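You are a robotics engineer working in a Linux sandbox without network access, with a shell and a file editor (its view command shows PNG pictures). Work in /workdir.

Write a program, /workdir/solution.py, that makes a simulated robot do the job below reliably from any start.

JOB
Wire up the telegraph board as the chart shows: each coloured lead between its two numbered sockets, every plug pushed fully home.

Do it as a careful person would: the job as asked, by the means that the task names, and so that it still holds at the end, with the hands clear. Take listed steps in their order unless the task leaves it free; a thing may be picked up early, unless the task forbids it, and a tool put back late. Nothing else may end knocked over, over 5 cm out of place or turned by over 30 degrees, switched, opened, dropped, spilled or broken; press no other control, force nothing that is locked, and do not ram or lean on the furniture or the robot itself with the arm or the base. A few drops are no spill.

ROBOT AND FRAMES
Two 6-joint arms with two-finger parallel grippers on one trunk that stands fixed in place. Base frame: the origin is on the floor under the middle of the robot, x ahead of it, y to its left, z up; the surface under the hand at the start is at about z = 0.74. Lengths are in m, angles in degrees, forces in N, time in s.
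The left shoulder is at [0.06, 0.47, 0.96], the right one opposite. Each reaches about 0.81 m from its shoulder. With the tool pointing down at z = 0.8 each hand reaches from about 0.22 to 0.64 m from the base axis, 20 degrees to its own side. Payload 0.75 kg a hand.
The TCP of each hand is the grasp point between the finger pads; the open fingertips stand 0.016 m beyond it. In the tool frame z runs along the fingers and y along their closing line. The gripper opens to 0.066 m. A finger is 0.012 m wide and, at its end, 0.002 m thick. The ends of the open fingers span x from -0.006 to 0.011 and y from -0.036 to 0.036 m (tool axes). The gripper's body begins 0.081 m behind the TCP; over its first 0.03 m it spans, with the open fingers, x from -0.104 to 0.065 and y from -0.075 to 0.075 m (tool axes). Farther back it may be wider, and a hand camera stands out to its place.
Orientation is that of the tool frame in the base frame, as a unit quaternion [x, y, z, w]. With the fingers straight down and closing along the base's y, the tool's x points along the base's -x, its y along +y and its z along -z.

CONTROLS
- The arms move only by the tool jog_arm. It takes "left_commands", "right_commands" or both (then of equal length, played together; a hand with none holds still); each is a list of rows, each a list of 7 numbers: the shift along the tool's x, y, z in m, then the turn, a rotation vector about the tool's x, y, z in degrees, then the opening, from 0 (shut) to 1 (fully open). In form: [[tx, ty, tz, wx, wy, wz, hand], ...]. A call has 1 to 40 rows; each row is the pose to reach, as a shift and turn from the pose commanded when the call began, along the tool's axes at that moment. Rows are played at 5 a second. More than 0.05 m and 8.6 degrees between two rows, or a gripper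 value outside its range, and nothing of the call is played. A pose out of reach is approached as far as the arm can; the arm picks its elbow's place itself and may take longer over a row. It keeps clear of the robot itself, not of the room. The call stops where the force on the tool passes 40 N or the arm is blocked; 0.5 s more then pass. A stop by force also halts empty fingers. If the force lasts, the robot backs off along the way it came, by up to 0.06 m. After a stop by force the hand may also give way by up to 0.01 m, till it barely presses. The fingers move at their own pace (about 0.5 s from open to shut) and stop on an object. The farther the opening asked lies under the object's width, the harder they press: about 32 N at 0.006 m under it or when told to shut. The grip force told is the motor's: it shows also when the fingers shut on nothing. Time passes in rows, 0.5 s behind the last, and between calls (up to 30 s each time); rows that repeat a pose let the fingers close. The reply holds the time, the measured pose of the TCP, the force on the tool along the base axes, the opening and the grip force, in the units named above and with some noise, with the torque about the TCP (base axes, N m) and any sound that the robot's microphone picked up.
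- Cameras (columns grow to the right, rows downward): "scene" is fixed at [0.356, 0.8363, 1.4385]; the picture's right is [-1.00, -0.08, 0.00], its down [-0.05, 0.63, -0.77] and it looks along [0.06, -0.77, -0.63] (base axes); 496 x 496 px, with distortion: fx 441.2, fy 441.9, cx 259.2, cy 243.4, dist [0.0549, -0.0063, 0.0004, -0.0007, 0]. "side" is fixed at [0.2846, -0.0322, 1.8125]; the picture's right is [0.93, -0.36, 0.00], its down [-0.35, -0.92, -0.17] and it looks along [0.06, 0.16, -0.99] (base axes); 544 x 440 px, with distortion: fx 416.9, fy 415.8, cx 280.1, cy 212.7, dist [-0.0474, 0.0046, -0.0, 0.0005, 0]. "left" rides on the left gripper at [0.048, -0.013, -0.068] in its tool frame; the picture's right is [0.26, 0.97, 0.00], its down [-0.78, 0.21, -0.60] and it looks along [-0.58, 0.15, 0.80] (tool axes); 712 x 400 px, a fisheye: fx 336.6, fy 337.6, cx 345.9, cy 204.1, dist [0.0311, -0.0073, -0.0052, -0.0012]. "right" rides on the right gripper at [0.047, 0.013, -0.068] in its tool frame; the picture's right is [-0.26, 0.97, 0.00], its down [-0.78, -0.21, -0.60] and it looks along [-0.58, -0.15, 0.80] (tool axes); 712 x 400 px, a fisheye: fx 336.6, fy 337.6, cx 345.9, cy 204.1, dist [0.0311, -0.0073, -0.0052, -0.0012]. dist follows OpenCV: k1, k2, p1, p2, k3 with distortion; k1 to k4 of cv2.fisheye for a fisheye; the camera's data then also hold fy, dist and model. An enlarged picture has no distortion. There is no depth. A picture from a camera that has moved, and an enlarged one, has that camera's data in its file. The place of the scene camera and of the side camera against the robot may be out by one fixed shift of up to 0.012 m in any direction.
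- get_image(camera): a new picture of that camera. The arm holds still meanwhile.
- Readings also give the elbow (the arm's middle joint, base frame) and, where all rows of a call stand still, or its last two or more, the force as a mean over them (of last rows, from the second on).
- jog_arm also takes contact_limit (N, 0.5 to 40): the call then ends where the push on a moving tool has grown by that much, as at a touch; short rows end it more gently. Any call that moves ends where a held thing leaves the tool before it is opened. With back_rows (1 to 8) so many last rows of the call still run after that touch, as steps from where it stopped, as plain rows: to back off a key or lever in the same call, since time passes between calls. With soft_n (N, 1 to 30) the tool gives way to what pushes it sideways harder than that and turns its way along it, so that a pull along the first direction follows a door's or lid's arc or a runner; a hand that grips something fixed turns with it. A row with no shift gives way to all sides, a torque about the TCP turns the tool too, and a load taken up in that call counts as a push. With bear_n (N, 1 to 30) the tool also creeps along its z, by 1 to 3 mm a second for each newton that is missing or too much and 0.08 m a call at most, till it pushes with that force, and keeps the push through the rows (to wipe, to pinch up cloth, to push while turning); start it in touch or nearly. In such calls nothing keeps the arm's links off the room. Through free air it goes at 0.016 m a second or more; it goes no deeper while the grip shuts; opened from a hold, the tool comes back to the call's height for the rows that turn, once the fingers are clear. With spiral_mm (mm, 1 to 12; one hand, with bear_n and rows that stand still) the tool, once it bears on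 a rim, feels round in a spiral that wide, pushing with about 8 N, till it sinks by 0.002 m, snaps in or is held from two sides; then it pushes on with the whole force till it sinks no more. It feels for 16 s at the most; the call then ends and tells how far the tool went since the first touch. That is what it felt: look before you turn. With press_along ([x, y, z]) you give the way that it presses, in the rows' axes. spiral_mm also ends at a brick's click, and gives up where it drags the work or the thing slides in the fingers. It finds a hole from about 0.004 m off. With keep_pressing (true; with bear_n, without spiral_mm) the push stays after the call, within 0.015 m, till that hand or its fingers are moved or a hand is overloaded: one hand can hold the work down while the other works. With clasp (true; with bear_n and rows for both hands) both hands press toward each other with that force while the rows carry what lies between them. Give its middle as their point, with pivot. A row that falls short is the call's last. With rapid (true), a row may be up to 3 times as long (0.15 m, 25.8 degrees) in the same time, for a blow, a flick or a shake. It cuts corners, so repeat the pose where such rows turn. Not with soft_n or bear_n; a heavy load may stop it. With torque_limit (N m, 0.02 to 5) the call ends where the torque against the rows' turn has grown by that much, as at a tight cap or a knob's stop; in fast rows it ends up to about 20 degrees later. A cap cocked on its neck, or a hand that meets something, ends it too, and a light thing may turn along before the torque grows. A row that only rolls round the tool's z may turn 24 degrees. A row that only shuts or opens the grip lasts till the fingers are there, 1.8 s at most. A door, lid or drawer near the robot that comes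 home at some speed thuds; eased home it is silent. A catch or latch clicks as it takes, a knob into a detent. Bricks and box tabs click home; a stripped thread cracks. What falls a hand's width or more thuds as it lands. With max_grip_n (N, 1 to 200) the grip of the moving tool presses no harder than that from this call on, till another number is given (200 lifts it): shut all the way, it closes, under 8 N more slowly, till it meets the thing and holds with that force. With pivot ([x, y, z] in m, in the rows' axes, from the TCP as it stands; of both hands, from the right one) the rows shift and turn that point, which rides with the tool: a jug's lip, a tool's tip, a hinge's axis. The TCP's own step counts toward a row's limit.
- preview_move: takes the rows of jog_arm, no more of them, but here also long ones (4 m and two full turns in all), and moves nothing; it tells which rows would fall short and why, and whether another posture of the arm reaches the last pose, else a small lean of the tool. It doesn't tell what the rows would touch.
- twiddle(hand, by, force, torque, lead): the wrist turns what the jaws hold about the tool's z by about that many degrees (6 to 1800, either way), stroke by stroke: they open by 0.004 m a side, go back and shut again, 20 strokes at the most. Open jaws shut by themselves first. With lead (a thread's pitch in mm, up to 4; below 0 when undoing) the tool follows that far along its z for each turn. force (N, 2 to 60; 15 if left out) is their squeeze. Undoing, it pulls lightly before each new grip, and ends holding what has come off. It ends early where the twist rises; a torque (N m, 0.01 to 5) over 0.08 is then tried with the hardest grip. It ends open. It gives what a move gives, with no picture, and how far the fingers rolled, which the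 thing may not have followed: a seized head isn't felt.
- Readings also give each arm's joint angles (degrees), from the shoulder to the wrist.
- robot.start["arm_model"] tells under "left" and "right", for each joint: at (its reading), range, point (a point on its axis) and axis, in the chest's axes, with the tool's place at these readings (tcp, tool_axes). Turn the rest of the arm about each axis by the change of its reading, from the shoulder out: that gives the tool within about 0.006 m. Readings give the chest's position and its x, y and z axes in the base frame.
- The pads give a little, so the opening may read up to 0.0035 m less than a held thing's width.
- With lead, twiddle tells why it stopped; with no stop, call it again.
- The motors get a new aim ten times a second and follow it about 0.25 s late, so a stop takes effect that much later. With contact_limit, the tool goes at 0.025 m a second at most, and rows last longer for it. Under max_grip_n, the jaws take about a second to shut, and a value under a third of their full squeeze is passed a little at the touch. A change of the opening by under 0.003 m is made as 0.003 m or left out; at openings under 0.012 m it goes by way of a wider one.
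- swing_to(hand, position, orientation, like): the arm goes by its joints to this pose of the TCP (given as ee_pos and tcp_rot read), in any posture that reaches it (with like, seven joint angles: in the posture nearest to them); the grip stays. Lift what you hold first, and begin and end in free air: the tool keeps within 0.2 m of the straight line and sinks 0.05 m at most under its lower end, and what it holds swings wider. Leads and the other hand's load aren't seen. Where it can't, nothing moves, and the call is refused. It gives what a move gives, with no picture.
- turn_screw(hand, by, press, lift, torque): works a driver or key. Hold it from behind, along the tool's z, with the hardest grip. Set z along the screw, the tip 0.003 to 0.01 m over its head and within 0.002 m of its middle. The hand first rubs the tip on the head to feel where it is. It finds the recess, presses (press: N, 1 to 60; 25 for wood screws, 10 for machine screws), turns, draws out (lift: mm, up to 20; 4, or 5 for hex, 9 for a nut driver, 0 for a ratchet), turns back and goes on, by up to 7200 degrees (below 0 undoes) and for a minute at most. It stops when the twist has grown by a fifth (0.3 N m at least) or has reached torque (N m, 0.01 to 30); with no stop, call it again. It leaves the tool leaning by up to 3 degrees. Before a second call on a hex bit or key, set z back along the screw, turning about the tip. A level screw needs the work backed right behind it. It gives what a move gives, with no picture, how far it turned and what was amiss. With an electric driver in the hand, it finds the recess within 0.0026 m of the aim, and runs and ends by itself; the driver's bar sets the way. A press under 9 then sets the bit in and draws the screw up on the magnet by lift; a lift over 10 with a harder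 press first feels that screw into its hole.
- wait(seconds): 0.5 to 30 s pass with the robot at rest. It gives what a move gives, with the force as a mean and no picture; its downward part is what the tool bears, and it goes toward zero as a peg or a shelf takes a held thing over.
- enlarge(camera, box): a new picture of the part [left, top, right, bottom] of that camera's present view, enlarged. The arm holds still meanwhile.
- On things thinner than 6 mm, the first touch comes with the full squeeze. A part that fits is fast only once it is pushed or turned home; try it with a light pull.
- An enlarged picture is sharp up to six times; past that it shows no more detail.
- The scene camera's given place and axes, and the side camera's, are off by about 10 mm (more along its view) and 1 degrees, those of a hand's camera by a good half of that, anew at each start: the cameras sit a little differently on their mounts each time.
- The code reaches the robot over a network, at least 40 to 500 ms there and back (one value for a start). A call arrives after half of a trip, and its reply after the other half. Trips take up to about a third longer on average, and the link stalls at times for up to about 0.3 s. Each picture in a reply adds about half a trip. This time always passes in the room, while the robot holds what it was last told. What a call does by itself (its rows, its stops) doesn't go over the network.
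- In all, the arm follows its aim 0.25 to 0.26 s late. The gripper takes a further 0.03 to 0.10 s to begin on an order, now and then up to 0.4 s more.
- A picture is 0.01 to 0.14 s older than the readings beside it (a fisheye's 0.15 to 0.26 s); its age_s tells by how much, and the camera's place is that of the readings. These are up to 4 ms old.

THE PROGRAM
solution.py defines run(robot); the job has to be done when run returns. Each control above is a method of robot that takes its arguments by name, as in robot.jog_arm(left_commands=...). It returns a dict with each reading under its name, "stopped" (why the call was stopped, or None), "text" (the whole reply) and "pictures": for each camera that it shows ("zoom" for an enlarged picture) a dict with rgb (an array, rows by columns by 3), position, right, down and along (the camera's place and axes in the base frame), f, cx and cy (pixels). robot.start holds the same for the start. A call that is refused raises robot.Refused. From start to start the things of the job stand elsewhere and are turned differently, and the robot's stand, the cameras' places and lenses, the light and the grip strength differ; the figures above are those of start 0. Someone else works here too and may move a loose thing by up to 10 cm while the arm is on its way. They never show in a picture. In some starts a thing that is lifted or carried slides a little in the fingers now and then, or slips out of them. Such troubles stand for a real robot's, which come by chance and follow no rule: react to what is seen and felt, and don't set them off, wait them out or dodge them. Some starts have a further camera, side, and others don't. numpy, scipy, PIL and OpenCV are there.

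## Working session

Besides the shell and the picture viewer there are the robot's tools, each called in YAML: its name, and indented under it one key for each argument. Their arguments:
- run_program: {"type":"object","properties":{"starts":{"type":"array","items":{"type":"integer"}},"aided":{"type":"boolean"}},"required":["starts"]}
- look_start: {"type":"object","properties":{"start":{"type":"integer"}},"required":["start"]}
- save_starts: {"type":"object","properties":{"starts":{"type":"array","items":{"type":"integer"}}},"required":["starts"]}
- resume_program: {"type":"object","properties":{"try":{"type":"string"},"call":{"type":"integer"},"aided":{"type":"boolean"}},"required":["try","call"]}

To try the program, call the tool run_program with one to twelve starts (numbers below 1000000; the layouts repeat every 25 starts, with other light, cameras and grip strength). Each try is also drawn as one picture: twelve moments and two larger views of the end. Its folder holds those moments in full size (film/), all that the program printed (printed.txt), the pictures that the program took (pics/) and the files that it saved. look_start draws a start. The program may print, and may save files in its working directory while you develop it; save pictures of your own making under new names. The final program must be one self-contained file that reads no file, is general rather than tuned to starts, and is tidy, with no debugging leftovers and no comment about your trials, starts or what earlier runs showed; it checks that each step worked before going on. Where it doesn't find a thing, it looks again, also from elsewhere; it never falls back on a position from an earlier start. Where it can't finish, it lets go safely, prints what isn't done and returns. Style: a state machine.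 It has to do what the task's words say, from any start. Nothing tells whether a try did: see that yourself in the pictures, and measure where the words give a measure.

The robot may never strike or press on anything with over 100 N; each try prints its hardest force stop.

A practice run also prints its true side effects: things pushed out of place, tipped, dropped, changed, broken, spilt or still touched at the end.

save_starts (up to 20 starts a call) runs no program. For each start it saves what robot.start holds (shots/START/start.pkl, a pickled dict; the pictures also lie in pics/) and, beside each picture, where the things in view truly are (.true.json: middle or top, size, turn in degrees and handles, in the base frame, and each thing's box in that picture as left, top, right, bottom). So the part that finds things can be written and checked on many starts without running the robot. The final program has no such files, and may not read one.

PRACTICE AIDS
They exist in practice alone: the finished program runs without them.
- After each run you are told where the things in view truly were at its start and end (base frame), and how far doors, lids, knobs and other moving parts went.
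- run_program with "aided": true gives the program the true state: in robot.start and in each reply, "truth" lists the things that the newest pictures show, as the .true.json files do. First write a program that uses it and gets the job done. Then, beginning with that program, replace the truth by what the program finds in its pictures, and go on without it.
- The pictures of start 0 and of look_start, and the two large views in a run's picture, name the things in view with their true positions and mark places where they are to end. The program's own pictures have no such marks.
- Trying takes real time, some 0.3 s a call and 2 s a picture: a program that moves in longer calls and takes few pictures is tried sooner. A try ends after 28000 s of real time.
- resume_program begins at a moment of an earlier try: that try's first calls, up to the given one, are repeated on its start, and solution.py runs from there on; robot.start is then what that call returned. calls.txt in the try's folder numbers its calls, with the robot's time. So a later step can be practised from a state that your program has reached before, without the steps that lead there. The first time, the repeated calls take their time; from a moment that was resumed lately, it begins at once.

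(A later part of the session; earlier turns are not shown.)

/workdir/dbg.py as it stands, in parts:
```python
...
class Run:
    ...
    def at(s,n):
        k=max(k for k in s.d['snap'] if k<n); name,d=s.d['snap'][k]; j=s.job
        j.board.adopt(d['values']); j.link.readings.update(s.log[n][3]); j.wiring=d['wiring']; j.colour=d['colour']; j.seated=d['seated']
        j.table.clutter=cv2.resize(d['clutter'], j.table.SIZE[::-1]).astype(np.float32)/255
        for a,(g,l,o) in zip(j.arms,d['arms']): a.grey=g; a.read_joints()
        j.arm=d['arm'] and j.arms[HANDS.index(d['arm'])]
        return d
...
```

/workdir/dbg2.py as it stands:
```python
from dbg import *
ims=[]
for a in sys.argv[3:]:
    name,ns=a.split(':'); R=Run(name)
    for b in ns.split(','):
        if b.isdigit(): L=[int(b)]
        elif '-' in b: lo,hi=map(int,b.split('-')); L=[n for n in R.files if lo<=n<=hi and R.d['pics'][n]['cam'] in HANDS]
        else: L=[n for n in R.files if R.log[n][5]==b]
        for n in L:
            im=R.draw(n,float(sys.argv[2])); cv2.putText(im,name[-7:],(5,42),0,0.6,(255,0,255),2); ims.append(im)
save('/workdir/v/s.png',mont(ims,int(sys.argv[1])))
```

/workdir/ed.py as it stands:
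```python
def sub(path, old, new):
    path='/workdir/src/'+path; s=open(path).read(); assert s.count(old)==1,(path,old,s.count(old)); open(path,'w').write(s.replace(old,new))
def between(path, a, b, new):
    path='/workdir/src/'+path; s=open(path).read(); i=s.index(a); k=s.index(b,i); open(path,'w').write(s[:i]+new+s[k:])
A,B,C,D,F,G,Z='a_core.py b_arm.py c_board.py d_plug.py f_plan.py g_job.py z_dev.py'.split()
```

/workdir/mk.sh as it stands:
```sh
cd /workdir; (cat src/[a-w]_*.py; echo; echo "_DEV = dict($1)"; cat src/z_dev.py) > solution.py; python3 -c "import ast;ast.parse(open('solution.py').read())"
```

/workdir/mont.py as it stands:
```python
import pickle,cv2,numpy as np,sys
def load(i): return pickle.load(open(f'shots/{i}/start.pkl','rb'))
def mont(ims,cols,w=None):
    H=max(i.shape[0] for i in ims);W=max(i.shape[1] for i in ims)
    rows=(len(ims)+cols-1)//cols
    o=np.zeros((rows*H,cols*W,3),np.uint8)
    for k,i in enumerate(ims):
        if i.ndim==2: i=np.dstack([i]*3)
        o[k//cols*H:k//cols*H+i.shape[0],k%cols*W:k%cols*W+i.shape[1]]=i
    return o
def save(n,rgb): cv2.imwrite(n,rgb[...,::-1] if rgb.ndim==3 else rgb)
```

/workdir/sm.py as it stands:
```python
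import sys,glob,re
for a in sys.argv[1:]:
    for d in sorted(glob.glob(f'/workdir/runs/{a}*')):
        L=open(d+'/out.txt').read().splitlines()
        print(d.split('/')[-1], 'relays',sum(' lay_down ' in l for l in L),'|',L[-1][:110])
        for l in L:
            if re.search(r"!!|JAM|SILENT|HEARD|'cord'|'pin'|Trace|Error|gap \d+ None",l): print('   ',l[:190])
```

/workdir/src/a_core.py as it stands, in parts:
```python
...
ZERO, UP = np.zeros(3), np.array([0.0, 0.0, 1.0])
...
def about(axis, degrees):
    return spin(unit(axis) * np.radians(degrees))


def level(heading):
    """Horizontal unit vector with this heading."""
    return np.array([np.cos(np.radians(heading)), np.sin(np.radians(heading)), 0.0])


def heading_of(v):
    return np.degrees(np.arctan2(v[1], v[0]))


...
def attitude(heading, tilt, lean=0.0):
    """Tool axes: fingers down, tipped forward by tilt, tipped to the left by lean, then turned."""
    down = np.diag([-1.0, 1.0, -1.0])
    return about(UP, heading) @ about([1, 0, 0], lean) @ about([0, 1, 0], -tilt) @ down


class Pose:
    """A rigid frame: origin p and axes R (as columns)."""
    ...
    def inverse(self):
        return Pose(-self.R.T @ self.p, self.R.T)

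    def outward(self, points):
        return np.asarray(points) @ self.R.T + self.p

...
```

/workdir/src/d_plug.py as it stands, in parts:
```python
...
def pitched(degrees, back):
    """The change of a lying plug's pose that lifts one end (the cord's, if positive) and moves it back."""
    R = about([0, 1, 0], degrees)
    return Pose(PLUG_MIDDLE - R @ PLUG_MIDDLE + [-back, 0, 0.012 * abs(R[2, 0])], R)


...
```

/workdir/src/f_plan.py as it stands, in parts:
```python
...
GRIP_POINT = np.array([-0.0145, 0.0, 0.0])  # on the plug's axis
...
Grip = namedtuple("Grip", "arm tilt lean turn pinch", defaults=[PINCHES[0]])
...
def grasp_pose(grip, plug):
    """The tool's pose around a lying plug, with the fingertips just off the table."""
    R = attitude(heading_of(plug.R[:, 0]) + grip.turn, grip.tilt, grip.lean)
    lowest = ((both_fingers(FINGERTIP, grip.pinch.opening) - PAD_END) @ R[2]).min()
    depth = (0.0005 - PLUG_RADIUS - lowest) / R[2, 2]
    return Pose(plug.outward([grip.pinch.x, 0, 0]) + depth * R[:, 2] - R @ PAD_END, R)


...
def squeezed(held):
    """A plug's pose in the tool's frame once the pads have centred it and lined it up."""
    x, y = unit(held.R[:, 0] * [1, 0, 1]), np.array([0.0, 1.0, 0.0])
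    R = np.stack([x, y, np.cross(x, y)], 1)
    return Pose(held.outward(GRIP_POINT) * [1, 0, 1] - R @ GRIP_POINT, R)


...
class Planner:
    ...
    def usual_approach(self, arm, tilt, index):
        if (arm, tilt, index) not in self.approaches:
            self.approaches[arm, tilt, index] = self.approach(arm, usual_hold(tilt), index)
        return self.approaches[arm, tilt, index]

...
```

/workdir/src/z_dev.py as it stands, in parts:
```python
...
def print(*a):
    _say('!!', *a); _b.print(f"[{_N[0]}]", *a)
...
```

View /workdir/v/s.png

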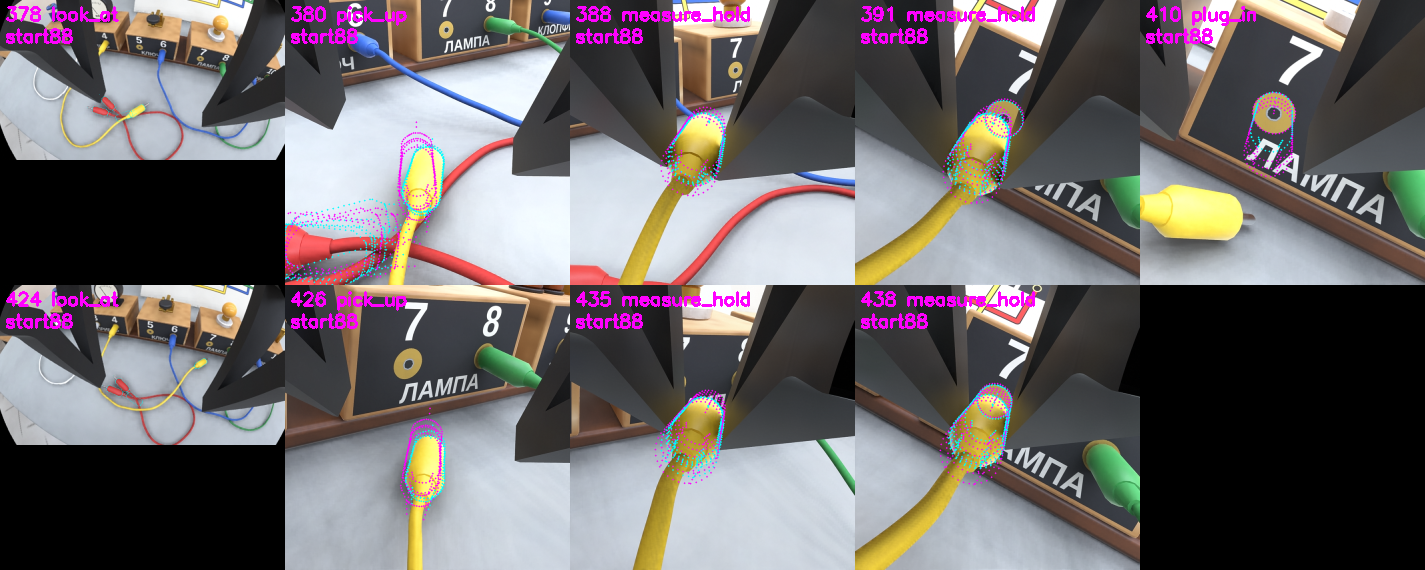

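```bash
cd /workdir && cat > t57.py <<'EOF'
import glob,re,sys
from collections import defaultdict,Counter
T=defaultdict(Counter)
for d in sorted(glob.glob('/workdir/runs/02[5-9]*')+glob.glob('/workdir/runs/03*')):
    p=None
    for l in open(d+'/out.txt'):
        m=re.search(r'hold .*-> \[.*\] p([-\d.]+) ag',l)
        if m: p=float(m[1])
        m=re.search(r'push (\d+) (\w+) (\w+) n (\d+)',l)
        if m and int(m[4])>0: T[int(p//5*5)][m[2]+' '+m[3]]+=1
for k in sorted(T): print(k,dict(T[k]))
EOF
python3 t57.py; cat > t58.py <<'EOF'
from dbg import *
R=Run('030_start88'); R.at(100); j=R.job
for fx,fy in ((0.54,0.1),(0.49,0.15),(0.54,0.15),(0.49,0.1)):
    j.board.face.p[:2]=fx,fy; j.planner.approaches={}; print(fx,fy)
    for arm,idx in ((j.arms[0],(0,5,6)),(j.arms[1],(5,6,7))):
        print(arm.hand,' | '.join(f'{i+1}: '+' '.join(f'{j.planner.usual_approach(arm,t,i)[0]:.1f}' for t in (18,22,28,35)) for i in idx))
EOF
python3 t58.py
```

```text
10 {'IN SILENT': 1}
15 {'IN snap': 36}
20 {'IN snap': 38, 'JAM SILENT': 1, 'IN SILENT': 2}
25 {'IN snap': 22, 'IN SILENT': 1}
30 {'IN snap': 4}
35 {'IN SILENT': 1, 'IN snap': 8, 'JAM SILENT': 1}
45 {'IN SILENT': 3, 'IN snap': 1}
0.54 0.1
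left 1: 0.0 0.0 0.2 0.5 | 6: 0.6 0.1 0.0 0.0 | 7: inf inf 1.8 1.2
right 6: inf inf inf inf | 7: inf inf 0.8 0.6 | 8: 1.5 0.6 0.1 0.0
0.49 0.15
left 1: 0.0 0.8 0.6 1.8 | 6: 0.0 0.0 0.0 0.0 | 7: 0.1 0.0 0.0 0.0
right 6: inf inf inf inf | 7: inf inf 1.2 0.9 | 8: 2.2 1.1 0.1 0.1
0.54 0.15
left 1: 0.0 0.0 0.5 0.7 | 6: 0.0 0.0 0.0 0.0 | 7: inf inf 0.2 0.1
right 6: inf inf inf inf | 7: inf inf inf 2.7 | 8: inf inf 0.7 0.5
0.49 0.1
left 1: 0.0 0.4 0.3 0.6 | 6: 0.0 0.0 0.0 0.0 | 7: inf inf 0.3 0.2
right 6: inf inf inf 2.5 | 7: inf 1.3 0.1 0.1 | 8: 0.0 0.0 0.0 0.0
```

```bash
cd /workdir && python3 - <<'EOF'
from ed import *
sub(F, '''    """The tool's pose around a lying plug, with the fingertips just off the table."""
    R = attitude(heading_of(plug.R[:, 0]) + grip.turn, grip.tilt, grip.lean)
''', '''    """The tool's pose around a lying plug, tilted against the plug's axis, with the fingertips just off the table."""
    slope = np.degrees(np.arcsin(plug.R[2, 0])) * level(grip.turn)[0]
    R = attitude(heading_of(plug.R[:, 0]) + grip.turn, grip.tilt + slope, grip.lean)
''')
EOF
cat > t58.py <<'EOF'
from dbg import *
for pitch in (0,15,-12):
    plug=Pose([0.4,0,0.7467],about(UP,30))@pitched(pitch,0)
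    for turn in (0,180):
        h=squeezed(grasp_pose(Grip(None,22,0,turn),plug).inverse()@plug)
        print(pitch,turn,1000*h.outward(GRIP_POINT),np.degrees(np.arcsin(h.R[2,0])))
EOF
python3 t58.py; sh mk.sh "most=1300, film=2"
```

```text
0 0 [ 3.7  0.  11.3] 22.0
0 180 [ 3.7  0.  11.3] -22.0
15 0 [ 3.7  0.  10.2] 22.0
15 180 [ 3.7  0.  12. ] -22.000000000000007
-12 0 [ 3.7  0.  11.9] 22.0
-12 180 [ 3.7  0.  10.4] -22.0
```

run_program:
  starts: [86,89,65,66,67,69,70,72,74]

```text
start 86: the program ran to its end; ended at 794 s after 544 calls; force stops 0; side effects: none; picture: runs/031_start86/film.png
truly, at the start (base frame, m): red lead middle [0.347, 0.21, 0.743]; red plug middle [0.438, 0.278, 0.746], turned -67.0 degrees; red plug middle [0.459, 0.226, 0.746], turned -67.0 degrees; blue lead middle [0.257, -0.193, 0.739]; blue plug middle [0.365, -0.16, 0.746], turned -87.0 degrees; blue plug middle [0.368, -0.215, 0.746], turned -87.0 degrees; green lead middle [0.367, 0.091, 0.743]; green plug middle [0.464, 0.148, 0.746], turned -72.0 degrees; green plug middle [0.481, 0.095, 0.746], turned -72.0 degrees; yellow lead middle [0.359, 0.416, 0.743]; yellow plug middle [0.464, 0.374, 0.746], turned -127.0 degrees; yellow plug middle [0.431, 0.329, 0.746], turned -127.0 degrees; white lead middle [0.323, -0.024, 0.743]; white plug middle [0.437, -0.033, 0.746], turned -108.0 degrees; white plug middle [0.418, -0.086, 0.746], turned -110.0 degrees
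truly, at the end (base frame, m): red lead middle [0.432, 0.234, 0.758]; red plug middle [0.532, 0.344, 0.776], turned -90.0 degrees; red plug middle [0.532, 0.126, 0.776], turned -90.0 degrees; blue lead middle [0.433, -0.039, 0.755]; blue plug middle [0.532, 0.074, 0.776], turned -90.0 degrees; blue plug middle [0.532, -0.144, 0.776], turned -90.0 degrees; green lead middle [0.448, -0.123, 0.759]; green plug middle [0.532, -0.196, 0.776], turned -90.0 degrees; green plug middle [0.532, -0.061, 0.776], turned -90.0 degrees; yellow lead middle [0.433, 0.101, 0.755]; yellow plug middle [0.532, 0.209, 0.776], turned -90.0 degrees; yellow plug middle [0.531, -0.009, 0.776], turned -91.0 degrees; white lead middle [0.424, 0.334, 0.756]; white plug middle [0.531, 0.396, 0.776], turned -90.0 degrees; white plug middle [0.532, 0.261, 0.776], turned -90.0 degrees

start 89: the program ran to its end; ended at 825 s after 517 calls; force stops 0; side effects: none; picture: runs/031_start89/film.png
truly, at the start (base frame, m): red lead middle [0.307, 0.317, 0.743]; red plug middle [0.418, 0.327, 0.747], turned -100.0 degrees; red plug middle [0.411, 0.271, 0.746], turned -99.0 degrees; blue lead middle [0.327, -0.185, 0.743]; blue plug middle [0.439, -0.167, 0.746], turned -95.0 degrees; blue plug middle [0.434, -0.222, 0.746], turned -95.0 degrees; green lead middle [0.286, 0.159, 0.743]; green plug middle [0.39, 0.205, 0.746], turned -81.0 degrees; green plug middle [0.399, 0.15, 0.746], turned -81.0 degrees; yellow lead middle [0.328, 0.389, 0.744]; yellow plug middle [0.439, 0.415, 0.746], turned -92.0 degrees; yellow plug middle [0.437, 0.359, 0.746], turned -92.0 degrees; white lead middle [0.329, -0.022, 0.743]; white plug middle [0.442, -0.019, 0.746], turned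 -102.0 degrees; white plug middle [0.43, -0.073, 0.746], turned -102.0 degrees; wiring chart middle [0.729, 0.099, 0.873], turned -95.0 degrees
truly, at the end (base frame, m): red lead middle [0.382, 0.289, 0.757]; red plug middle [0.482, 0.394, 0.776], turned -90.0 degrees; red plug middle [0.482, 0.176, 0.776], turned -91.0 degrees; blue lead middle [0.382, 0.013, 0.756]; blue plug middle [0.482, 0.124, 0.776], turned -90.0 degrees; blue plug middle [0.482, -0.094, 0.776], turned -90.0 degrees; green lead middle [0.375, -0.078, 0.755]; green plug middle [0.482, -0.011, 0.776], turned -90.0 degrees; green plug middle [0.482, -0.146, 0.776], turned -90.0 degrees; yellow lead middle [0.384, 0.152, 0.755]; yellow plug middle [0.482, 0.259, 0.776], turned -90.0 degrees; yellow plug middle [0.482, 0.041, 0.776], turned -90.0 degrees; white lead middle [0.374, 0.381, 0.757]; white plug middle [0.482, 0.446, 0.776], turned -90.0 degrees; white plug middle [0.481, 0.311, 0.776], turned -90.0 degrees
[133] confirm: the plug has left socket 1

start 65: the program ran to its end; ended at 648 s after 477 calls; force stops 0; side effects: none; picture: runs/031_start65/film.png
truly, at the start (base frame, m): red lead middle [0.318, 0.323, 0.744]; red plug middle [0.431, 0.316, 0.747], turned -109.0 degrees; red plug middle [0.414, 0.262, 0.746], turned -108.0 degrees; blue lead middle [0.26, -0.14, 0.739]; blue plug middle [0.37, -0.115, 0.746], turned -91.0 degrees; blue plug middle [0.369, -0.171, 0.746], turned -91.0 degrees; green lead middle [0.323, 0.141, 0.743]; green plug middle [0.425, 0.191, 0.746], turned -78.0 degrees; green plug middle [0.436, 0.136, 0.746], turned -78.0 degrees; yellow lead middle [0.37, 0.388, 0.743]; yellow plug middle [0.473, 0.436,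 0.746], turned -79.0 degrees; yellow plug middle [0.484, 0.381, 0.746], turned -79.0 degrees; white lead middle [0.378, -0.077, 0.743]; white plug middle [0.471, -0.012, 0.746], turned -69.0 degrees; white plug middle [0.49, -0.065, 0.746], turned -69.0 degrees
truly, at the end (base frame, m): red lead middle [0.432, 0.283, 0.758]; red plug middle [0.532, 0.394, 0.776], turned -90.0 degrees; red plug middle [0.532, 0.176, 0.776], turned -90.0 degrees; blue lead middle [0.432, 0.013, 0.756]; blue plug middle [0.532, 0.124, 0.776], turned -90.0 degrees; blue plug middle [0.532, -0.094, 0.776], turned -90.0 degrees; green lead middle [0.425, -0.079, 0.755]; green plug middle [0.532, -0.011, 0.776], turned -90.0 degrees; green plug middle [0.532, -0.146, 0.776], turned -90.0 degrees; yellow lead middle [0.433, 0.151, 0.754]; yellow plug middle [0.532, 0.259, 0.776], turned -90.0 degrees; yellow plug middle [0.531, 0.041, 0.776], turned -90.0 degrees; white lead middle [0.425, 0.376, 0.754]; white plug middle [0.531, 0.446, 0.776], turned -90.0 degrees; white plug middle [0.532, 0.311, 0.776], turned -90.0 degrees

start 66: the program ran to its end; ended at 825 s after 569 calls; force stops 0; side effects: none; picture: runs/031_start66/film.png
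truly, at the start (base frame, m): red lead middle [0.383, 0.187, 0.743]; red plug middle [0.481, 0.243, 0.746], turned -74.0 degrees; red plug middle [0.496, 0.189, 0.746], turned -74.0 degrees; blue lead middle [0.395, -0.299, 0.743]; blue plug middle [0.482, -0.227, 0.746], turned -65.0 degrees; blue plug middle [0.506, -0.278, 0.746], turned -65.0 degrees; green lead middle [0.333, 0.03, 0.743]; green plug middle [0.43, 0.088, 0.746], turned -73.0 degrees; green plug middle [0.447, 0.035, 0.746], turned -73.0 degrees; yellow lead middle [0.315, 0.359, 0.743]; yellow plug middle [0.426, 0.38, 0.746], turned -93.0 degrees; yellow plug middle [0.423, 0.324, 0.746], turned -93.0 degrees; white lead middle [0.365, -0.13, 0.743]; white plug middle [0.449, -0.055, 0.746], turned -63.0 degrees; white plug middle [0.475, -0.105, 0.746], turned -63.0 degrees
truly, at the end (base frame, m): red lead middle [0.433, 0.231, 0.755]; red plug middle [0.532, 0.344, 0.776], turned -91.0 degrees; red plug middle [0.532, 0.126, 0.776], turned -90.0 degrees; blue lead middle [0.431, -0.037, 0.758]; blue plug middle [0.532, 0.074, 0.776], turned -90.0 degrees; blue plug middle [0.532, -0.144, 0.776], turned -90.0 degrees; green lead middle [0.425, -0.125, 0.758]; green plug middle [0.532, -0.196, 0.776], turned 90.0 degrees; green plug middle [0.532, -0.061, 0.776], turned 90.0 degrees; yellow lead middle [0.433, 0.093, 0.757]; yellow plug middle [0.532, 0.209, 0.776], turned -90.0 degrees; yellow plug middle [0.531, -0.009, 0.776], turned -90.0 degrees; white lead middle [0.435, 0.292, 0.763]; white plug middle [0.532, 0.396, 0.776], turned -90.0 degrees; white plug middle [0.532, 0.261, 0.776], turned -90.0 degrees

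start 67: the program ran to its end; ended at 719 s after 525 calls; force stops 0; side effects: none; picture: runs/031_start67/film.png
truly, at the start (base frame, m): red lead middle [0.313, 0.255, 0.744]; red plug middle [0.426, 0.259, 0.746], turned -102.0 degrees; red plug middle [0.414, 0.204, 0.747], turned -102.0 degrees; blue lead middle [0.37, -0.162, 0.743]; blue plug middle [0.474, -0.207, 0.746], turned -128.0 degrees; blue plug middle [0.44, -0.251, 0.746], turned -128.0 degrees; green lead middle [0.366, 0.206, 0.743]; green plug middle [0.479, 0.196, 0.746], turned -109.0 degrees; green plug middle [0.461, 0.143, 0.746], turned -109.0 degrees; yellow lead middle [0.285, 0.388, 0.742]; yellow plug middle [0.394, 0.42, 0.746], turned -88.0 degrees; yellow plug middle [0.396, 0.364, 0.746], turned -88.0 degrees; white lead middle [0.379, 0.072, 0.743]; white plug middle [0.489, 0.045, 0.746], turned -118.0 degrees; white plug middle [0.463, -0.005, 0.746], turned -118.0 degrees
truly, at the end (base frame, m): red lead middle [0.432, 0.232, 0.759]; red plug middle [0.532, 0.344, 0.776], turned -90.0 degrees; red plug middle [0.532, 0.126, 0.776], turned -90.0 degrees; blue lead middle [0.432, -0.038, 0.755]; blue plug middle [0.532, 0.074, 0.776], turned -90.0 degrees; blue plug middle [0.532, -0.144, 0.776], turned -90.0 degrees; green lead middle [0.448, -0.113, 0.761]; green plug middle [0.532, -0.196, 0.776], turned -90.0 degrees; green plug middle [0.532, -0.061, 0.776], turned -90.0 degrees; yellow lead middle [0.432, 0.111, 0.759]; yellow plug middle [0.532, 0.209, 0.776], turned -89.0 degrees; yellow plug middle [0.532, -0.009, 0.776], turned -91.0 degrees; white lead middle [0.425, 0.329, 0.756]; white plug middle [0.532, 0.396, 0.776], turned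 -90.0 degrees; white plug middle [0.532, 0.261, 0.776], turned -90.0 degrees
[171] insert: the plug is held too near its pin

start 69: the program ran to its end; ended at 793 s after 539 calls; force stops 0; side effects: none; picture: runs/031_start69/film.png
truly, at the start (base frame, m): red lead middle [0.308, 0.29, 0.744]; red plug middle [0.416, 0.325, 0.746], turned -86.0 degrees; red plug middle [0.42, 0.269, 0.746], turned -86.0 degrees; blue lead middle [0.395, -0.225, 0.743]; blue plug middle [0.464, -0.135, 0.746], turned -52.0 degrees; blue plug middle [0.499, -0.18, 0.746], turned -52.0 degrees; green lead middle [0.349, 0.175, 0.743]; green plug middle [0.462, 0.166, 0.746], turned -109.0 degrees; green plug middle [0.443, 0.113, 0.746], turned -109.0 degrees; yellow lead middle [0.343, 0.368, 0.743]; yellow plug middle [0.435, 0.434, 0.746], turned -69.0 degrees; yellow plug middle [0.456, 0.381, 0.746], turned -69.0 degrees; white lead middle [0.386, -0.087, 0.743]; white plug middle [0.461, -0.002, 0.746], turned -55.0 degrees; white plug middle [0.492, -0.048, 0.746], turned -55.0 degrees
truly, at the end (base frame, m): red lead middle [0.431, 0.283, 0.759]; red plug middle [0.531, 0.394, 0.776], turned -89.0 degrees; red plug middle [0.532, 0.176, 0.776], turned -90.0 degrees; blue lead middle [0.432, 0.013, 0.756]; blue plug middle [0.532, 0.124, 0.776], turned -90.0 degrees; blue plug middle [0.532, -0.094, 0.776], turned -90.0 degrees; green lead middle [0.425, -0.081, 0.755]; green plug middle [0.531, -0.011, 0.776], turned -90.0 degrees; green plug middle [0.532, -0.146, 0.776], turned -90.0 degrees; yellow lead middle [0.433, 0.152, 0.756]; yellow plug middle [0.532, 0.259, 0.776], turned -90.0 degrees; yellow plug middle [0.532,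 0.041, 0.776], turned -90.0 degrees; white lead middle [0.448, 0.364, 0.762]; white plug middle [0.532, 0.311, 0.776], turned -90.0 degrees; white plug middle [0.532, 0.446, 0.776], turned -90.0 degrees

start 70: the program ran to its end; ended at 897 s after 569 calls; force stops 1, the hardest at 40 N; side effects: none; picture: runs/031_start70/film.png
truly, at the start (base frame, m): red lead middle [0.329, 0.271, 0.744]; red plug middle [0.439, 0.24, 0.746], turned -121.0 degrees; red plug middle [0.41, 0.193, 0.746], turned -121.0 degrees; blue lead middle [0.394, -0.145, 0.743]; blue plug middle [0.498, -0.19, 0.746], turned -128.0 degrees; blue plug middle [0.464, -0.234, 0.746], turned -128.0 degrees; green lead middle [0.356, 0.157, 0.743]; green plug middle [0.469, 0.145, 0.746], turned -110.0 degrees; green plug middle [0.45, 0.093, 0.746], turned -110.0 degrees; yellow lead middle [0.273, 0.315, 0.741]; yellow plug middle [0.386, 0.327, 0.746], turned -99.0 degrees; yellow plug middle [0.377, 0.272, 0.747], turned -98.0 degrees; white lead middle [0.361, -0.008, 0.743]; white plug middle [0.474, -0.003, 0.746], turned -102.0 degrees; white plug middle [0.462, -0.058, 0.746], turned -102.0 degrees
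truly, at the end (base frame, m): red lead middle [0.432, 0.234, 0.757]; red plug middle [0.531, 0.344, 0.776], turned -90.0 degrees; red plug middle [0.532, 0.126, 0.776], turned -90.0 degrees; blue lead middle [0.431, -0.036, 0.755]; blue plug middle [0.532, 0.074, 0.776], turned -90.0 degrees; blue plug middle [0.53, -0.144, 0.776], turned -91.0 degrees; green lead middle [0.495, -0.129, 0.763]; green plug middle [0.532, -0.196, 0.776], turned -91.0 degrees; green plug middle [0.532, -0.061, 0.776], turned -90.0 degrees; yellow lead middle [0.433, 0.1, 0.756]; yellow plug middle [0.532, 0.209, 0.776], turned -90.0 degrees; yellow plug middle [0.532, -0.009, 0.776], turned -90.0 degrees; white lead middle [0.423, 0.33, 0.756]; white plug middle [0.532, 0.396, 0.776], turned -90.0 degrees; white plug middle [0.532, 0.261, 0.776], turned -90.0 degrees

start 72: the program ran to its end; ended at 822 s after 614 calls; force stops 2, the hardest at 49 N; side effects: none; picture: runs/031_start72/film.png
truly, at the start (base frame, m): red lead middle [0.381, 0.176, 0.743]; red plug middle [0.463, 0.254, 0.746], turned -61.0 degrees; red plug middle [0.491, 0.205, 0.746], turned -61.0 degrees; blue lead middle [0.314, -0.2, 0.743]; blue plug middle [0.419, -0.156, 0.746], turned -81.0 degrees; blue plug middle [0.427, -0.211, 0.746], turned -81.0 degrees; green lead middle [0.373, 0.014, 0.743]; green plug middle [0.471, 0.072, 0.746], turned -73.0 degrees; green plug middle [0.486, 0.018, 0.746], turned -72.0 degrees; yellow lead middle [0.376, 0.312, 0.743]; yellow plug middle [0.446, 0.402, 0.746], turned -52.0 degrees; yellow plug middle [0.48, 0.357, 0.746], turned -52.0 degrees; white lead middle [0.316, -0.066, 0.744]; white plug middle [0.426, -0.039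, 0.746], turned -92.0 degrees; white plug middle [0.426, -0.096, 0.746], turned -90.0 degrees
truly, at the end (base frame, m): red lead middle [0.435, 0.246, 0.767]; red plug middle [0.532, 0.126, 0.776], turned -90.0 degrees; red plug middle [0.532, 0.344, 0.776], turned 90.0 degrees; blue lead middle [0.432, -0.037, 0.757]; blue plug middle [0.532, 0.074, 0.776], turned -90.0 degrees; blue plug middle [0.532, -0.144, 0.776], turned -90.0 degrees; green lead middle [0.425, -0.129, 0.755]; green plug middle [0.532, -0.061, 0.776], turned -90.0 degrees; green plug middle [0.532, -0.196, 0.776], turned -90.0 degrees; yellow lead middle [0.445, 0.12, 0.766]; yellow plug middle [0.532, 0.209, 0.776], turned -90.0 degrees; yellow plug middle [0.532, -0.009, 0.776], turned -90.0 degrees; white lead middle [0.425, 0.328, 0.756]; white plug middle [0.532, 0.396, 0.776], turned -90.0 degrees; white plug middle [0.532, 0.261, 0.776], turned -90.0 degrees
[426] lay_down: the left arm was stopped: stopped in row 5 (left hand): the force on the tool passed its limit at 49 N (the readings are from after the stop); the commanded pose is now the measured one
[476] draw_free: the left arm was stopped: stopped in row 7 (left hand): the force on the tool passed its limit at 40 N (the readings are from after the stop); the commanded pose is now the measured one

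start 74: the program ran to its end; ended at 695 s after 534 calls; force stops 0; side effects: none; picture: runs/031_start74/film.png
truly, at the start (base frame, m): red lead middle [0.389, 0.307, 0.743]; red plug middle [0.502, 0.316, 0.746], turned -100.0 degrees; red plug middle [0.492, 0.26, 0.746], turned -100.0 degrees; blue lead middle [0.319, -0.255, 0.743]; blue plug middle [0.388, -0.165, 0.746], turned -52.0 degrees; blue plug middle [0.422, -0.209, 0.746], turned -52.0 degrees; green lead middle [0.329, 0.157, 0.743]; green plug middle [0.442, 0.15, 0.746], turned -108.0 degrees; green plug middle [0.425, 0.097, 0.746], turned -108.0 degrees; yellow lead middle [0.34, 0.466, 0.743]; yellow plug middle [0.453, 0.455, 0.746], turned -110.0 degrees; yellow plug middle [0.434, 0.402, 0.746], turned -110.0 degrees; white lead middle [0.332, -0.017, 0.743]; white plug middle [0.445, -0.017, 0.746], turned -105.0 degrees; white plug middle [0.431, -0.071, 0.746], turned -105.0 degrees
truly, at the end (base frame, m): red lead middle [0.437, 0.249, 0.766]; red plug middle [0.532, 0.126, 0.776], turned -90.0 degrees; red plug middle [0.532, 0.344, 0.776], turned 89.0 degrees; blue lead middle [0.433, -0.037, 0.756]; blue plug middle [0.532, 0.074, 0.776], turned -90.0 degrees; blue plug middle [0.532, -0.144, 0.776], turned -90.0 degrees; green lead middle [0.45, -0.146, 0.76]; green plug middle [0.532, -0.196, 0.776], turned -90.0 degrees; green plug middle [0.532, -0.061, 0.776], turned -90.0 degrees; yellow lead middle [0.433, 0.101, 0.757]; yellow plug middle [0.532, 0.209, 0.776], turned -90.0 degrees; yellow plug middle [0.532, -0.009, 0.776], turned -90.0 degrees; white lead middle [0.425, 0.329, 0.756]; white plug middle [0.532, 0.396, 0.776], turned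 -90.0 degrees; white plug middle [0.532, 0.261, 0.776], turned -90.0 degrees
```

```bash
cd /workdir && python3 sm.py 031; grep -h -E "push 9|gap 9" runs/031_start70/out.txt | cut -c1-330
```

```text
031_start65 relays 0 | [477] cpu 76.312407912 home [1, 2, 3, 4, 5, 6, 7, 8, 9, 10] t 647.9
    [83]   push 1 IN SILENT n 6 8 ring [0.  1.9 0.8] entry [ 0.7 -0.1 -0.8] idle 6.0 0.8/13 3.1/4 5.5/10 6.6/13 6.9/15 8.5/16 8.9/21 11.4/20 17.0/16 
031_start66 relays 2 | [569] cpu 88.104392631 home [1, 2, 3, 4, 5, 6, 7, 8, 9, 10] t 824.5
    [146]   push 3 IN SILENT n 7 14 ring [ 0.  -0.2 -0.1] entry [ 0.5 -1.5  0.4] idle 2.0 2.7/8 3.6/9 4.0/13 5.2/14 8.6/13 9.1/20 9.5/24 9.6/22 10.3/17 10.6/23 10.8/30 12.8/24 12.8/28 12.9/29 13
    [346]   push 6 JAM SILENT n 9 3 ring [-0.  -0.2  0.4] entry [-0.3  0.1 -3.3] idle 6.0 -0.3/11 -0.2/18 -0.1/16 -0.0/24 
031_start67 relays 2 | [525] cpu 84.447584418 home [1, 2, 3, 4, 5, 6, 7, 8, 9, 10] t 718.8
    [171] !! insert: the plug is held too near its pin
    [248]   push 8 JAM SILENT n 6 3 ring [ 0.  -0.  -0.1] entry [-1.5  1.5  9.2] idle 2.0 0.6/6 1.0/11 1.0/15 1.0/21 
031_start69 relays 1 | [539] cpu 87.92175242 home [1, 2, 3, 4, 5, 6, 7, 8, 9, 10] t 792.8
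    [175]   push 8 JAM SILENT n 4 3 ring [ 0.  -0.2  0.3] entry [-0.5 -1.2 11.4] idle 3.0 -1.9/8 -0.5/4 -0.1/13 -0.1/18 
    [196]   push 8 IN SILENT n 7 9 ring [0.  0.3 0.1] entry [-0.4 -0.8  3.5] idle 4.0 -0.2/11 -0.2/12 0.0/17 4.3/14 5.8/15 6.5/20 7.5/20 7.9/17 8.1/22 8.3/24 STOP the arm was blocked; the comman
    [214]   push 8 IN SILENT n 0 7 ring None entry [ 8.3 -1.5  0.1] idle 4.0 8.3/8 8.5/16 9.7/19 9.8/22 10.0/18 11.2/14 11.2/21 STOP the arm was blocked; the commanded pose is no
031_start70 relays 2 | [569] cpu 101.29082121699999 home [1, 2, 3, 4, 5, 6, 7, 8, 9, 10] t 897.1
    [137]   push 3 IN SILENT n 0 3 ring [-0.   0.1  0.4] entry [12.2 -0.5 -0.1] idle 7.0 12.2/12 13.2/17 14.3/22 
    [184]   grasp ('cord', -0.04) w 0.0012 off [-18.9  -0.9  22.1] plug dz 0.3 open 18.0
    [311]   push 9 IN SILENT n 8 11 ring [ 0.   0.2 -0.1] entry [-0.1  0.9 -0.2] idle 7.0 4.9/14 6.4/7 8.2/11 9.3/18 9.9/20 11.3/23 11.9/28 12.2/26 12.3/25 12.9/28 13.1/27 13.6/30 STOP  the forc
    [333]   push 9 IN SILENT n 0 11 ring [-0.  -0.3  0.5] entry [12.   0.6 -0.2] idle 7.0 12.0/21 12.1/23 12.6/20 12.2/29 12.4/21 12.4/29 12.4/29 12.5/34 12.8/26 12.7/34 12.8/34 
031_start72 relays 6 | [614] cpu 103.889832276 home [1, 2, 3, 4, 5, 6, 7, 8, 9, 10] t 822.2
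    [396] !! put back
    [424]   grasp ('cord', -0.04) w 0.001 off [-19.7   0.6  24.9] plug dz 0.1 open 11.2
    [426] !! lay_down: the left arm was stopped: stopped in row 5 (left hand): the force on the tool passed its limit at 49 N (the readings are from after the stop); the commanded pose is now th
    [450] !! put back
    [476] !! draw_free: the left arm was stopped: stopped in row 7 (left hand): the force on the tool passed its limit at 40 N (the readings are from after the stop); the commanded pose is now t
    [500]   grasp ('cord', -0.04) w 0.0007 off [-19.7   1.3  21.3] plug dz -0.0 open 11.2
031_start74 relays 1 | [534] cpu 85.498549745 home [1, 2, 3, 4, 5, 6, 7, 8, 9, 10] t 695.2
    [462]   push 5 IN SILENT n 0 3 ring None entry [12.4  0.8 -0. ] idle 6.0 12.4/11 12.7/18 12.7/27 
    [476]   push 5 IN SILENT n 0 3 ring None entry [11.4 -0.  -0. ] idle 6.0 11.4/13 11.6/18 11.6/28 
031_start86 relays 3 | [544] cpu 101.55395099799999 home [1, 2, 3, 4, 5, 6, 7, 8, 9, 10] t 793.7
    [98]   grasp ('pin', 0.012) w 0.002 off [29.5 -1.8  2.5] plug dz 4.0 open 13.8
    [397]   grasp ('pin', 0.012) w 0.002 off [23.7  1.4 -1. ] plug dz 4.5 open 13.9
031_start89 relays 0 | [517] cpu 88.504296735 home [1, 2, 3, 4, 5, 6, 7, 8, 9, 10] t 824.9
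    [124]   push 1 IN SILENT n 11 5 ring [ 0.  -0.1 -0.1] entry [ 1.1 -1.3  1.8] idle 3.0 5.2/6 8.5/10 8.4/9 8.5/12 9.7/20 13.0/15 
    [127]   gap 1 None None ag 0.09 ring [-0.  -0.   0.2]
    [133] !! confirm: the plug has left socket 1
    [367]   push 4 IN SILENT n 8 10 ring [-0.  -0.4 -0.3] entry [-0.8 -0.6  0.2] idle 6.0 4.2/8 4.9/11 8.0/10 9.8/15 10.3/19 10.6/21 13.3/20 13.4/20 13.8/23 14.0/22 17.5/17 
[311]   push 9 IN SILENT n 8 11 ring [ 0.   0.2 -0.1] entry [-0.1  0.9 -0.2] idle 7.0 4.9/14 6.4/7 8.2/11 9.3/18 9.9/20 11.3/23 11.9/28 12.2/26 12.3/25 12.9/28 13.1/27 13.6/30 STOP  the force on the tool passed its limit at 40
[314]   gap 9 1.5 [-0.5 -0.9] ag 0.98 ring [-0.  -0.3  0.5]
[333]   push 9 IN SILENT n 0 11 ring [-0.  -0.3  0.5] entry [12.   0.6 -0.2] idle 7.0 12.0/21 12.1/23 12.6/20 12.2/29 12.4/21 12.4/29 12.4/29 12.5/34 12.8/26 12.7/34 12.8/34 
[336]   gap 9 1.9 [-0.8 -1. ] ag 0.99 ring [-0.   0.1  0.1]
[354]   push 9 IN snap n 0 10 ring [-0.   0.1  0.1] entry [11.5 -0.1 -0.1] idle 7.0 11.5/12 11.6/21 12.6/21 12.5/30 12.6/27 12.5/26 12.6/32 12.7/28 13.7/26 14.0/31 
[357]   gap 9 1.7 [-0.9 -1.2] ag 0.97 ring None
[566]   gap 9 1.5 [-0.6 -1.3] ag 0.98 ring [-0.  -0.1  0.2]
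```

```bash
cd /workdir && grep -E "push|gap" runs/031_start70/out.txt | sed -E 's/ring \[[^]]*\]//' | cut -c1-230 | head -34; cat tr.py; python3 tr.py 031_start70 320-334 | cut -c1-200
```

```text
[85]   push 1 IN snap n 7 6  entry [ 0.5  0.2 -0.4] idle 7.0 4.2/12 5.3/11 7.1/13 7.7/14 10.0/18 12.1/18 13.5/24 
[88]   gap 1 0.1 [ 0.1 -0. ] ag 1.0 
[123]   push 3 IN snap n 8 11  entry [-1.6  0.6 -0.5] idle 7.0 1.1/11 3.8/10 4.7/14 7.5/13 8.5/18 9.1/18 11.0/20 12.4/22 12.5/30 12.5/26 13.0/25 13.5/28 
[126]   gap 3 1.2 [ 0.4 -0.7] ag 1.0 
[137]   push 3 IN SILENT n 0 3  entry [12.2 -0.5 -0.1] idle 7.0 12.2/12 13.2/17 14.3/22 
[140]   gap 3 -0.5 [-0.1 -1.2] ag 1.0 
[230]   push 8 IN snap n 7 8  entry [-0.3  1.   1.3] idle 7.0 4.2/8 7.0/10 8.8/6 10.5/15 10.8/16 11.4/10 13.8/16 15.6/17 15.8/22 
[233]   gap 8 0.2 [-0.7 -0.2] ag 0.97 
[265]   push 10 IN snap n 8 8  entry [-1.9  0.2 -0.7] idle 6.0 5.1/10 5.7/9 8.3/12 9.8/14 11.6/16 12.5/18 13.8/16 16.4/21 16.6/28 
[268]   gap 10 -0.1 [-0.4 -0.5] ag 0.99 
[311]   push 9 IN SILENT n 8 11  entry [-0.1  0.9 -0.2] idle 7.0 4.9/14 6.4/7 8.2/11 9.3/18 9.9/20 11.3/23 11.9/28 12.2/26 12.3/25 12.9/28 13.1/27 13.6/30 STOP  the force on the tool passed its limit at 40
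[314]   gap 9 1.5 [-0.5 -0.9] ag 0.98 
[333]   push 9 IN SILENT n 0 11  entry [12.   0.6 -0.2] idle 7.0 12.0/21 12.1/23 12.6/20 12.2/29 12.4/21 12.4/29 12.4/29 12.5/34 12.8/26 12.7/34 12.8/34 
[336]   gap 9 1.9 [-0.8 -1. ] ag 0.99 
[354]   push 9 IN snap n 0 10  entry [11.5 -0.1 -0.1] idle 7.0 11.5/12 11.6/21 12.6/21 12.5/30 12.6/27 12.5/26 12.6/32 12.7/28 13.7/26 14.0/31 
[357]   gap 9 1.7 [-0.9 -1.2] ag 0.97 ring None
[395]   push 6 IN snap n 7 8  entry [-1.2  0.3  0.3] idle 8.0 4.0/13 6.0/10 8.4/10 9.2/14 10.8/17 12.4/21 12.8/21 14.4/24 14.6/21 
[398]   gap 6 -0.4 [ 0.4 -0.6] ag 1.0 
[436]   push 4 IN snap n 6 6  entry [-1.2 -0.8 -0.7] idle 8.0 1.1/14 5.3/4 7.2/7 8.3/15 9.7/16 13.2/15 13.7/20 
[439]   gap 4 -0.5 [ 0.1 -0.7] ag 1.0 
[469]   push 7 IN snap n 7 7  entry [-1.  -0.4 -0. ] idle 6.0 2.4/10 3.4/11 6.3/12 8.0/16 8.1/14 9.4/20 13.3/15 13.8/21 
[472]   gap 7 -0.1 [-0.4 -0.8] ag 1.0 
[509]   push 5 IN snap n 7 6  entry [ 1.3 -0.3  0.3] idle 7.0 4.0/14 5.0/14 6.1/13 8.7/18 9.7/22 13.1/14 13.8/25 
[512]   gap 5 0.2 [-0.6 -0.5] ag 1.0 
[544]   push 2 IN snap n 8 7  entry [-0.   0.1  0.2] idle 7.0 3.6/15 5.9/4 7.5/7 7.9/14 8.5/17 9.3/24 12.7/13 13.1/22 
[547]   gap 2 0.7 [-0.2 -0.2] ag 1.0 
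[549]   gap 1 -0.3 [ 0.4 -0.3] ag 1.0 
[551]   gap 2 0.6 [-0.1 -0.4] ag 1.0 
[553]   gap 3 -0.3 [-0.4 -0.5] ag 1.0 
[555]   gap 4 -0.2 [ 0.3 -0.5] ag 1.0 
[557]   gap 5 -0.1 [-0.4 -0.6] ag 1.0 
[559]   gap 6 -0.1 [ 0.3 -0.8] ag 1.0 ring None
[561]   gap 7 0.6 [-0.8 -0.7] ag 1.0 ring None
[564]   gap 8 -0.2 [ 0.3 -0.7] ag 0.97 
from dbg import *
R=Run(sys.argv[1])
for a in sys.argv[2:]:
    lo,hi=map(int,a.split('-'))
    m=max(n for n in R.notes if n<=lo and R.notes[n][-1][0]=='ring'); R.at(m); v=R.view(m); arm=v.arm
    held=squeezed(v.tool.inverse()@Pose(*R.notes[m][0][3])); ring=R.notes[m][-1]; sock=Pose(*(ring[3] or ring[2]))
    for n in range(lo,hi+1):
        R.at(n); l=R.log[n]; rows=l[2].get(arm.hand+'_commands')
        P=sock.inverse()@arm.pose@held
        print(n,l[5],1000*P.outward(PIN_TIP),'ax',np.degrees(P.R[1:,0]),'cmd',rows and 1000*(sock.R.T@arm.pose.R@np.array(rows[-1][:3])),'F',arm.reading('ft_force'),round(float(np.linalg.norm(arm.reading('ft_force')))),'T',arm.reading('ft_torque'),arm.width,l[4] or '')
    print(np.degrees(arm.q))
320 nudge [8.6 0.5 0.1] ax [-0.1 -1.3] cmd [ 2.2 -0.3 -4.4] F [-6.6, -5.3, 2.6] 9 T [-0.1, 0.15, -0.11] 0.0288 
321 set_fingers [ 8.7  0.6 -0. ] ax [ 0.  -1.4] cmd [0. 0. 0.] F [-7.4, -5.5, 5.0] 10 T [-0.23, -0.01, -0.07] 0.012 
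322 nudge [ 8.9  0.3 -0.2] ax [-0.2 -1.5] cmd [15.6 -9.3  7.3] F [-21.4, -11.6, 4.1] 25 T [-0.11, 0.03, -0.05] 0.012 
323 nudge [ 9.  -0.  -0.3] ax [-0.2 -1.5] cmd [ 12.2 -15.6   1.4] F [-23.0, -6.3, 3.3] 24 T [0.17, 0.2, -0.03] 0.012 
324 nudge [ 9.5  0.1 -0.7] ax [-0.4 -0.8] cmd [ 5.2 -3.7  2.2] F [-19.7, 0.2, 8.5] 21 T [-0.21, 0.48, -0.32] 0.012 
325 nudge [ 9.1  0.  -0.4] ax [ 0.4 -1.5] cmd [ 6.   8.3 11.2] F [-29.3, -11.5, -4.2] 32 T [0.03, 0.23, 0.02] 0.012 
326 nudge [ 9.3 -0.1 -0.3] ax [ 0.4 -1.4] cmd [ -0.5 -12.7  -9.2] F [-21.4, -0.6, 3.5] 22 T [-0.38, 0.41, -0.2] 0.012 
327 nudge [ 9.3 -0.1 -0.2] ax [ 0.1 -1.4] cmd [1.2 8.  5.1] F [-28.7, -9.4, 1.3] 30 T [-0.18, 0.36, -0.05] 0.012 
328 nudge [ 9.3 -0.3 -0.3] ax [ 0.  -1.4] cmd [  6.4 -10.5  -1.3] F [-29.0, -5.7, 0.5] 30 T [0.01, 0.28, 0.08] 0.012 
329 nudge [ 9.4 -0.5 -0.4] ax [-0.  -1.6] cmd [ 3.3 -3.6 -0.2] F [-34.5, -8.3, 2.2] 36 T [0.22, 0.34, -0.01] 0.012 
330 nudge [ 9.7 -0.4 -0.6] ax [-0.7 -1.3] cmd [-0.5 -3.2 -2.1] F [-25.8, 0.1, 4.9] 26 T [-0.09, 0.6, -0.25] 0.012 
331 nudge [ 9.6 -0.2 -0.5] ax [ 0.3 -1.4] cmd [3.4 7.4 7.5] F [-34.5, -8.3, 1.8] 36 T [-0.37, 0.49, -0.19] 0.012 
332 nudge [ 9.7 -0.3 -0.5] ax [ 0.3 -1.3] cmd [-1.4 -2.1 -2.3] F [-33.9, -8.6, 2.9] 35 T [0.0, 0.14, 0.02] 0.012 
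333 relax [ 9.5  0.6 -0.5] ax [ 0.  -1.4] cmd [-49.4  39.8  -7. ] F [-7.6, -5.1, 5.1] 10 T [-0.17, 0.01, -0.16] 0.012 
334 set_fingers [12.9  3.   3.1] ax [ 0.3 -0.9] cmd [0. 0. 0.] F [-4.0, -4.2, -0.7] 6 T [0.12, -0.06, 0.0] 0.026 
[ 40.9  43.4  79.  -22.   40.3  58.7]
```

```bash
cd /workdir && python3 dbg2.py 3 0.6 031_start70:314,357,566; ls runs/031_start70 runs/031_start70/film
```

```text
runs/031_start70:
calls.txt
film
film.png
log.pkl
out.txt
pics
printed.txt
solution.py

runs/031_start70/film:
00_0s.png
01_41s.png
02_84s.png
03_128s.png
04_172s.png
05_241s.png
06_295s.png
07_407s.png
08_548s.png
09_676s.png
10_785s.png
11_897s.png
```

View /workdir/v/s.png

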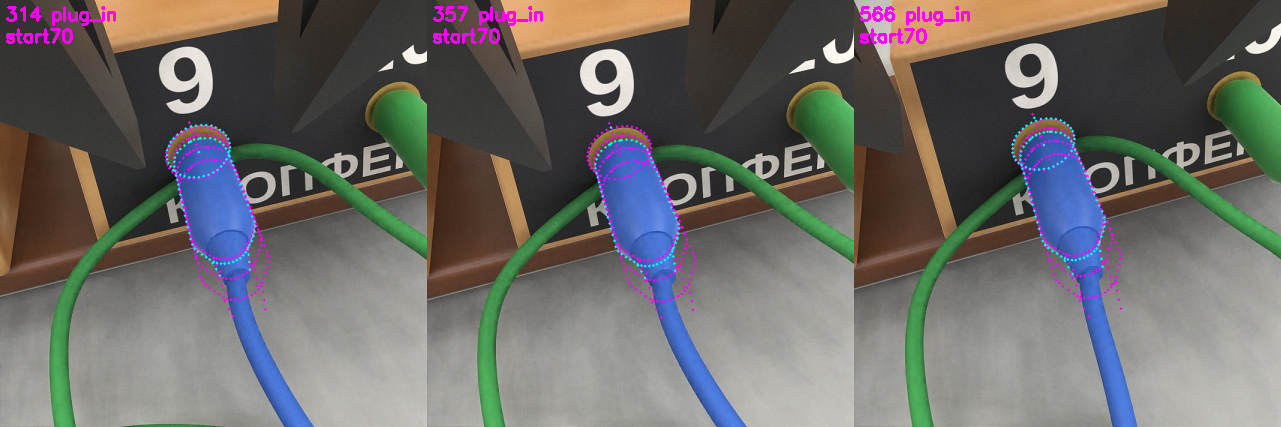

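```bash
cd /workdir && awk -F'[][]' '$2>=170 && $2<=311' runs/031_start70/out.txt | cut -c1-140; python3 dbg2.py 4 0.5 031_start70:233-300
```

```text
[176] pick_up green l (22, 0, 0) [408. -43. 743.] h-98 -> [347. -62. 744.] h-30 cost 1.2
[184]   grasp ('cord', -0.04) w 0.0012 off [-18.9  -0.9  22.1] plug dz 0.3 open 18.0
[185] lay_down green l (22, 0, 0) [406. -45. 744.] h-99 -> [327. -62. 744.] h-30 cost 0.9
[197] pick_up green r (28, 0, 0) [378. -55. 744.] h-26 -> 8 cost 0.2
[207]   grasp ('body', np.float64(-0.0145)) w 0.012 off [ 3.6 -1.4 12.8] plug dz 0.6 open 28.8
[209]   hold [ 3.7 12.8] p27.9 -> [ 2.8 12.8] p28.5 ag 0.88/2
[213]   hold [ 2.8 12.8] p28.5 -> [ 3.7 11.6] p29.3 ag 0.99/1
[230]   push 8 IN snap n 7 8 ring [ 0.  -0.2 -0.2] entry [-0.3  1.   1.3] idle 7.0 4.2/8 7.0/10 8.8/6 10.5/15 10.8/16 11.4/10 13.8/16 15.6/1
[233]   gap 8 0.2 [-0.7 -0.2] ag 0.97 ring [-0.  -0.1  0.3]
[235] pick_up green r (22, 0, 0) [360. -76. 743.] h-47 -> 10 cost 0.0
[243]   grasp ('body', np.float64(-0.0175)) w 0.012 off [ 1.3 -0.  14. ] plug dz 0.0 open 28.0
[245]   hold [ 1.2 14.1] p22.1 -> [ 1.  12.8] p23.9 ag 0.80/6
[248]   hold [ 1.  12.8] p23.9 -> [ 1.7 11.6] p25.3 ag 0.90/1
[265]   push 10 IN snap n 8 8 ring [ 0.  -0.  -0.1] entry [-1.9  0.2 -0.7] idle 6.0 5.1/10 5.7/9 8.3/12 9.8/14 11.6/16 12.5/18 13.8/16 16.4/
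[268]   gap 10 -0.1 [-0.4 -0.5] ag 0.99 ring [-0.  -0.   0.2]
[272] pick_up blue r (22, 0, 0) [ 454. -234.  743.] h-38 -> 9 cost 0.0
[280]   grasp ('body', np.float64(-0.0145)) w 0.012 off [ 3.4  0.6 11.7] plug dz 0.5 open 28.0
[282]   hold [ 3.7 11.7] p22.2 -> [ 3.3 11. ] p22.9 ag 0.87/1
[282] draw_free
[291]   hold [ 3.3 11. ] p22.9 -> [ 3.4 10.8] p23.2 ag 0.99/1
[311]   push 9 IN SILENT n 8 11 ring [ 0.   0.2 -0.1] entry [-0.1  0.9 -0.2] idle 7.0 4.9/14 6.4/7 8.2/11 9.3/18 9.9/20 11.3/23 11.9/28 12.2
```

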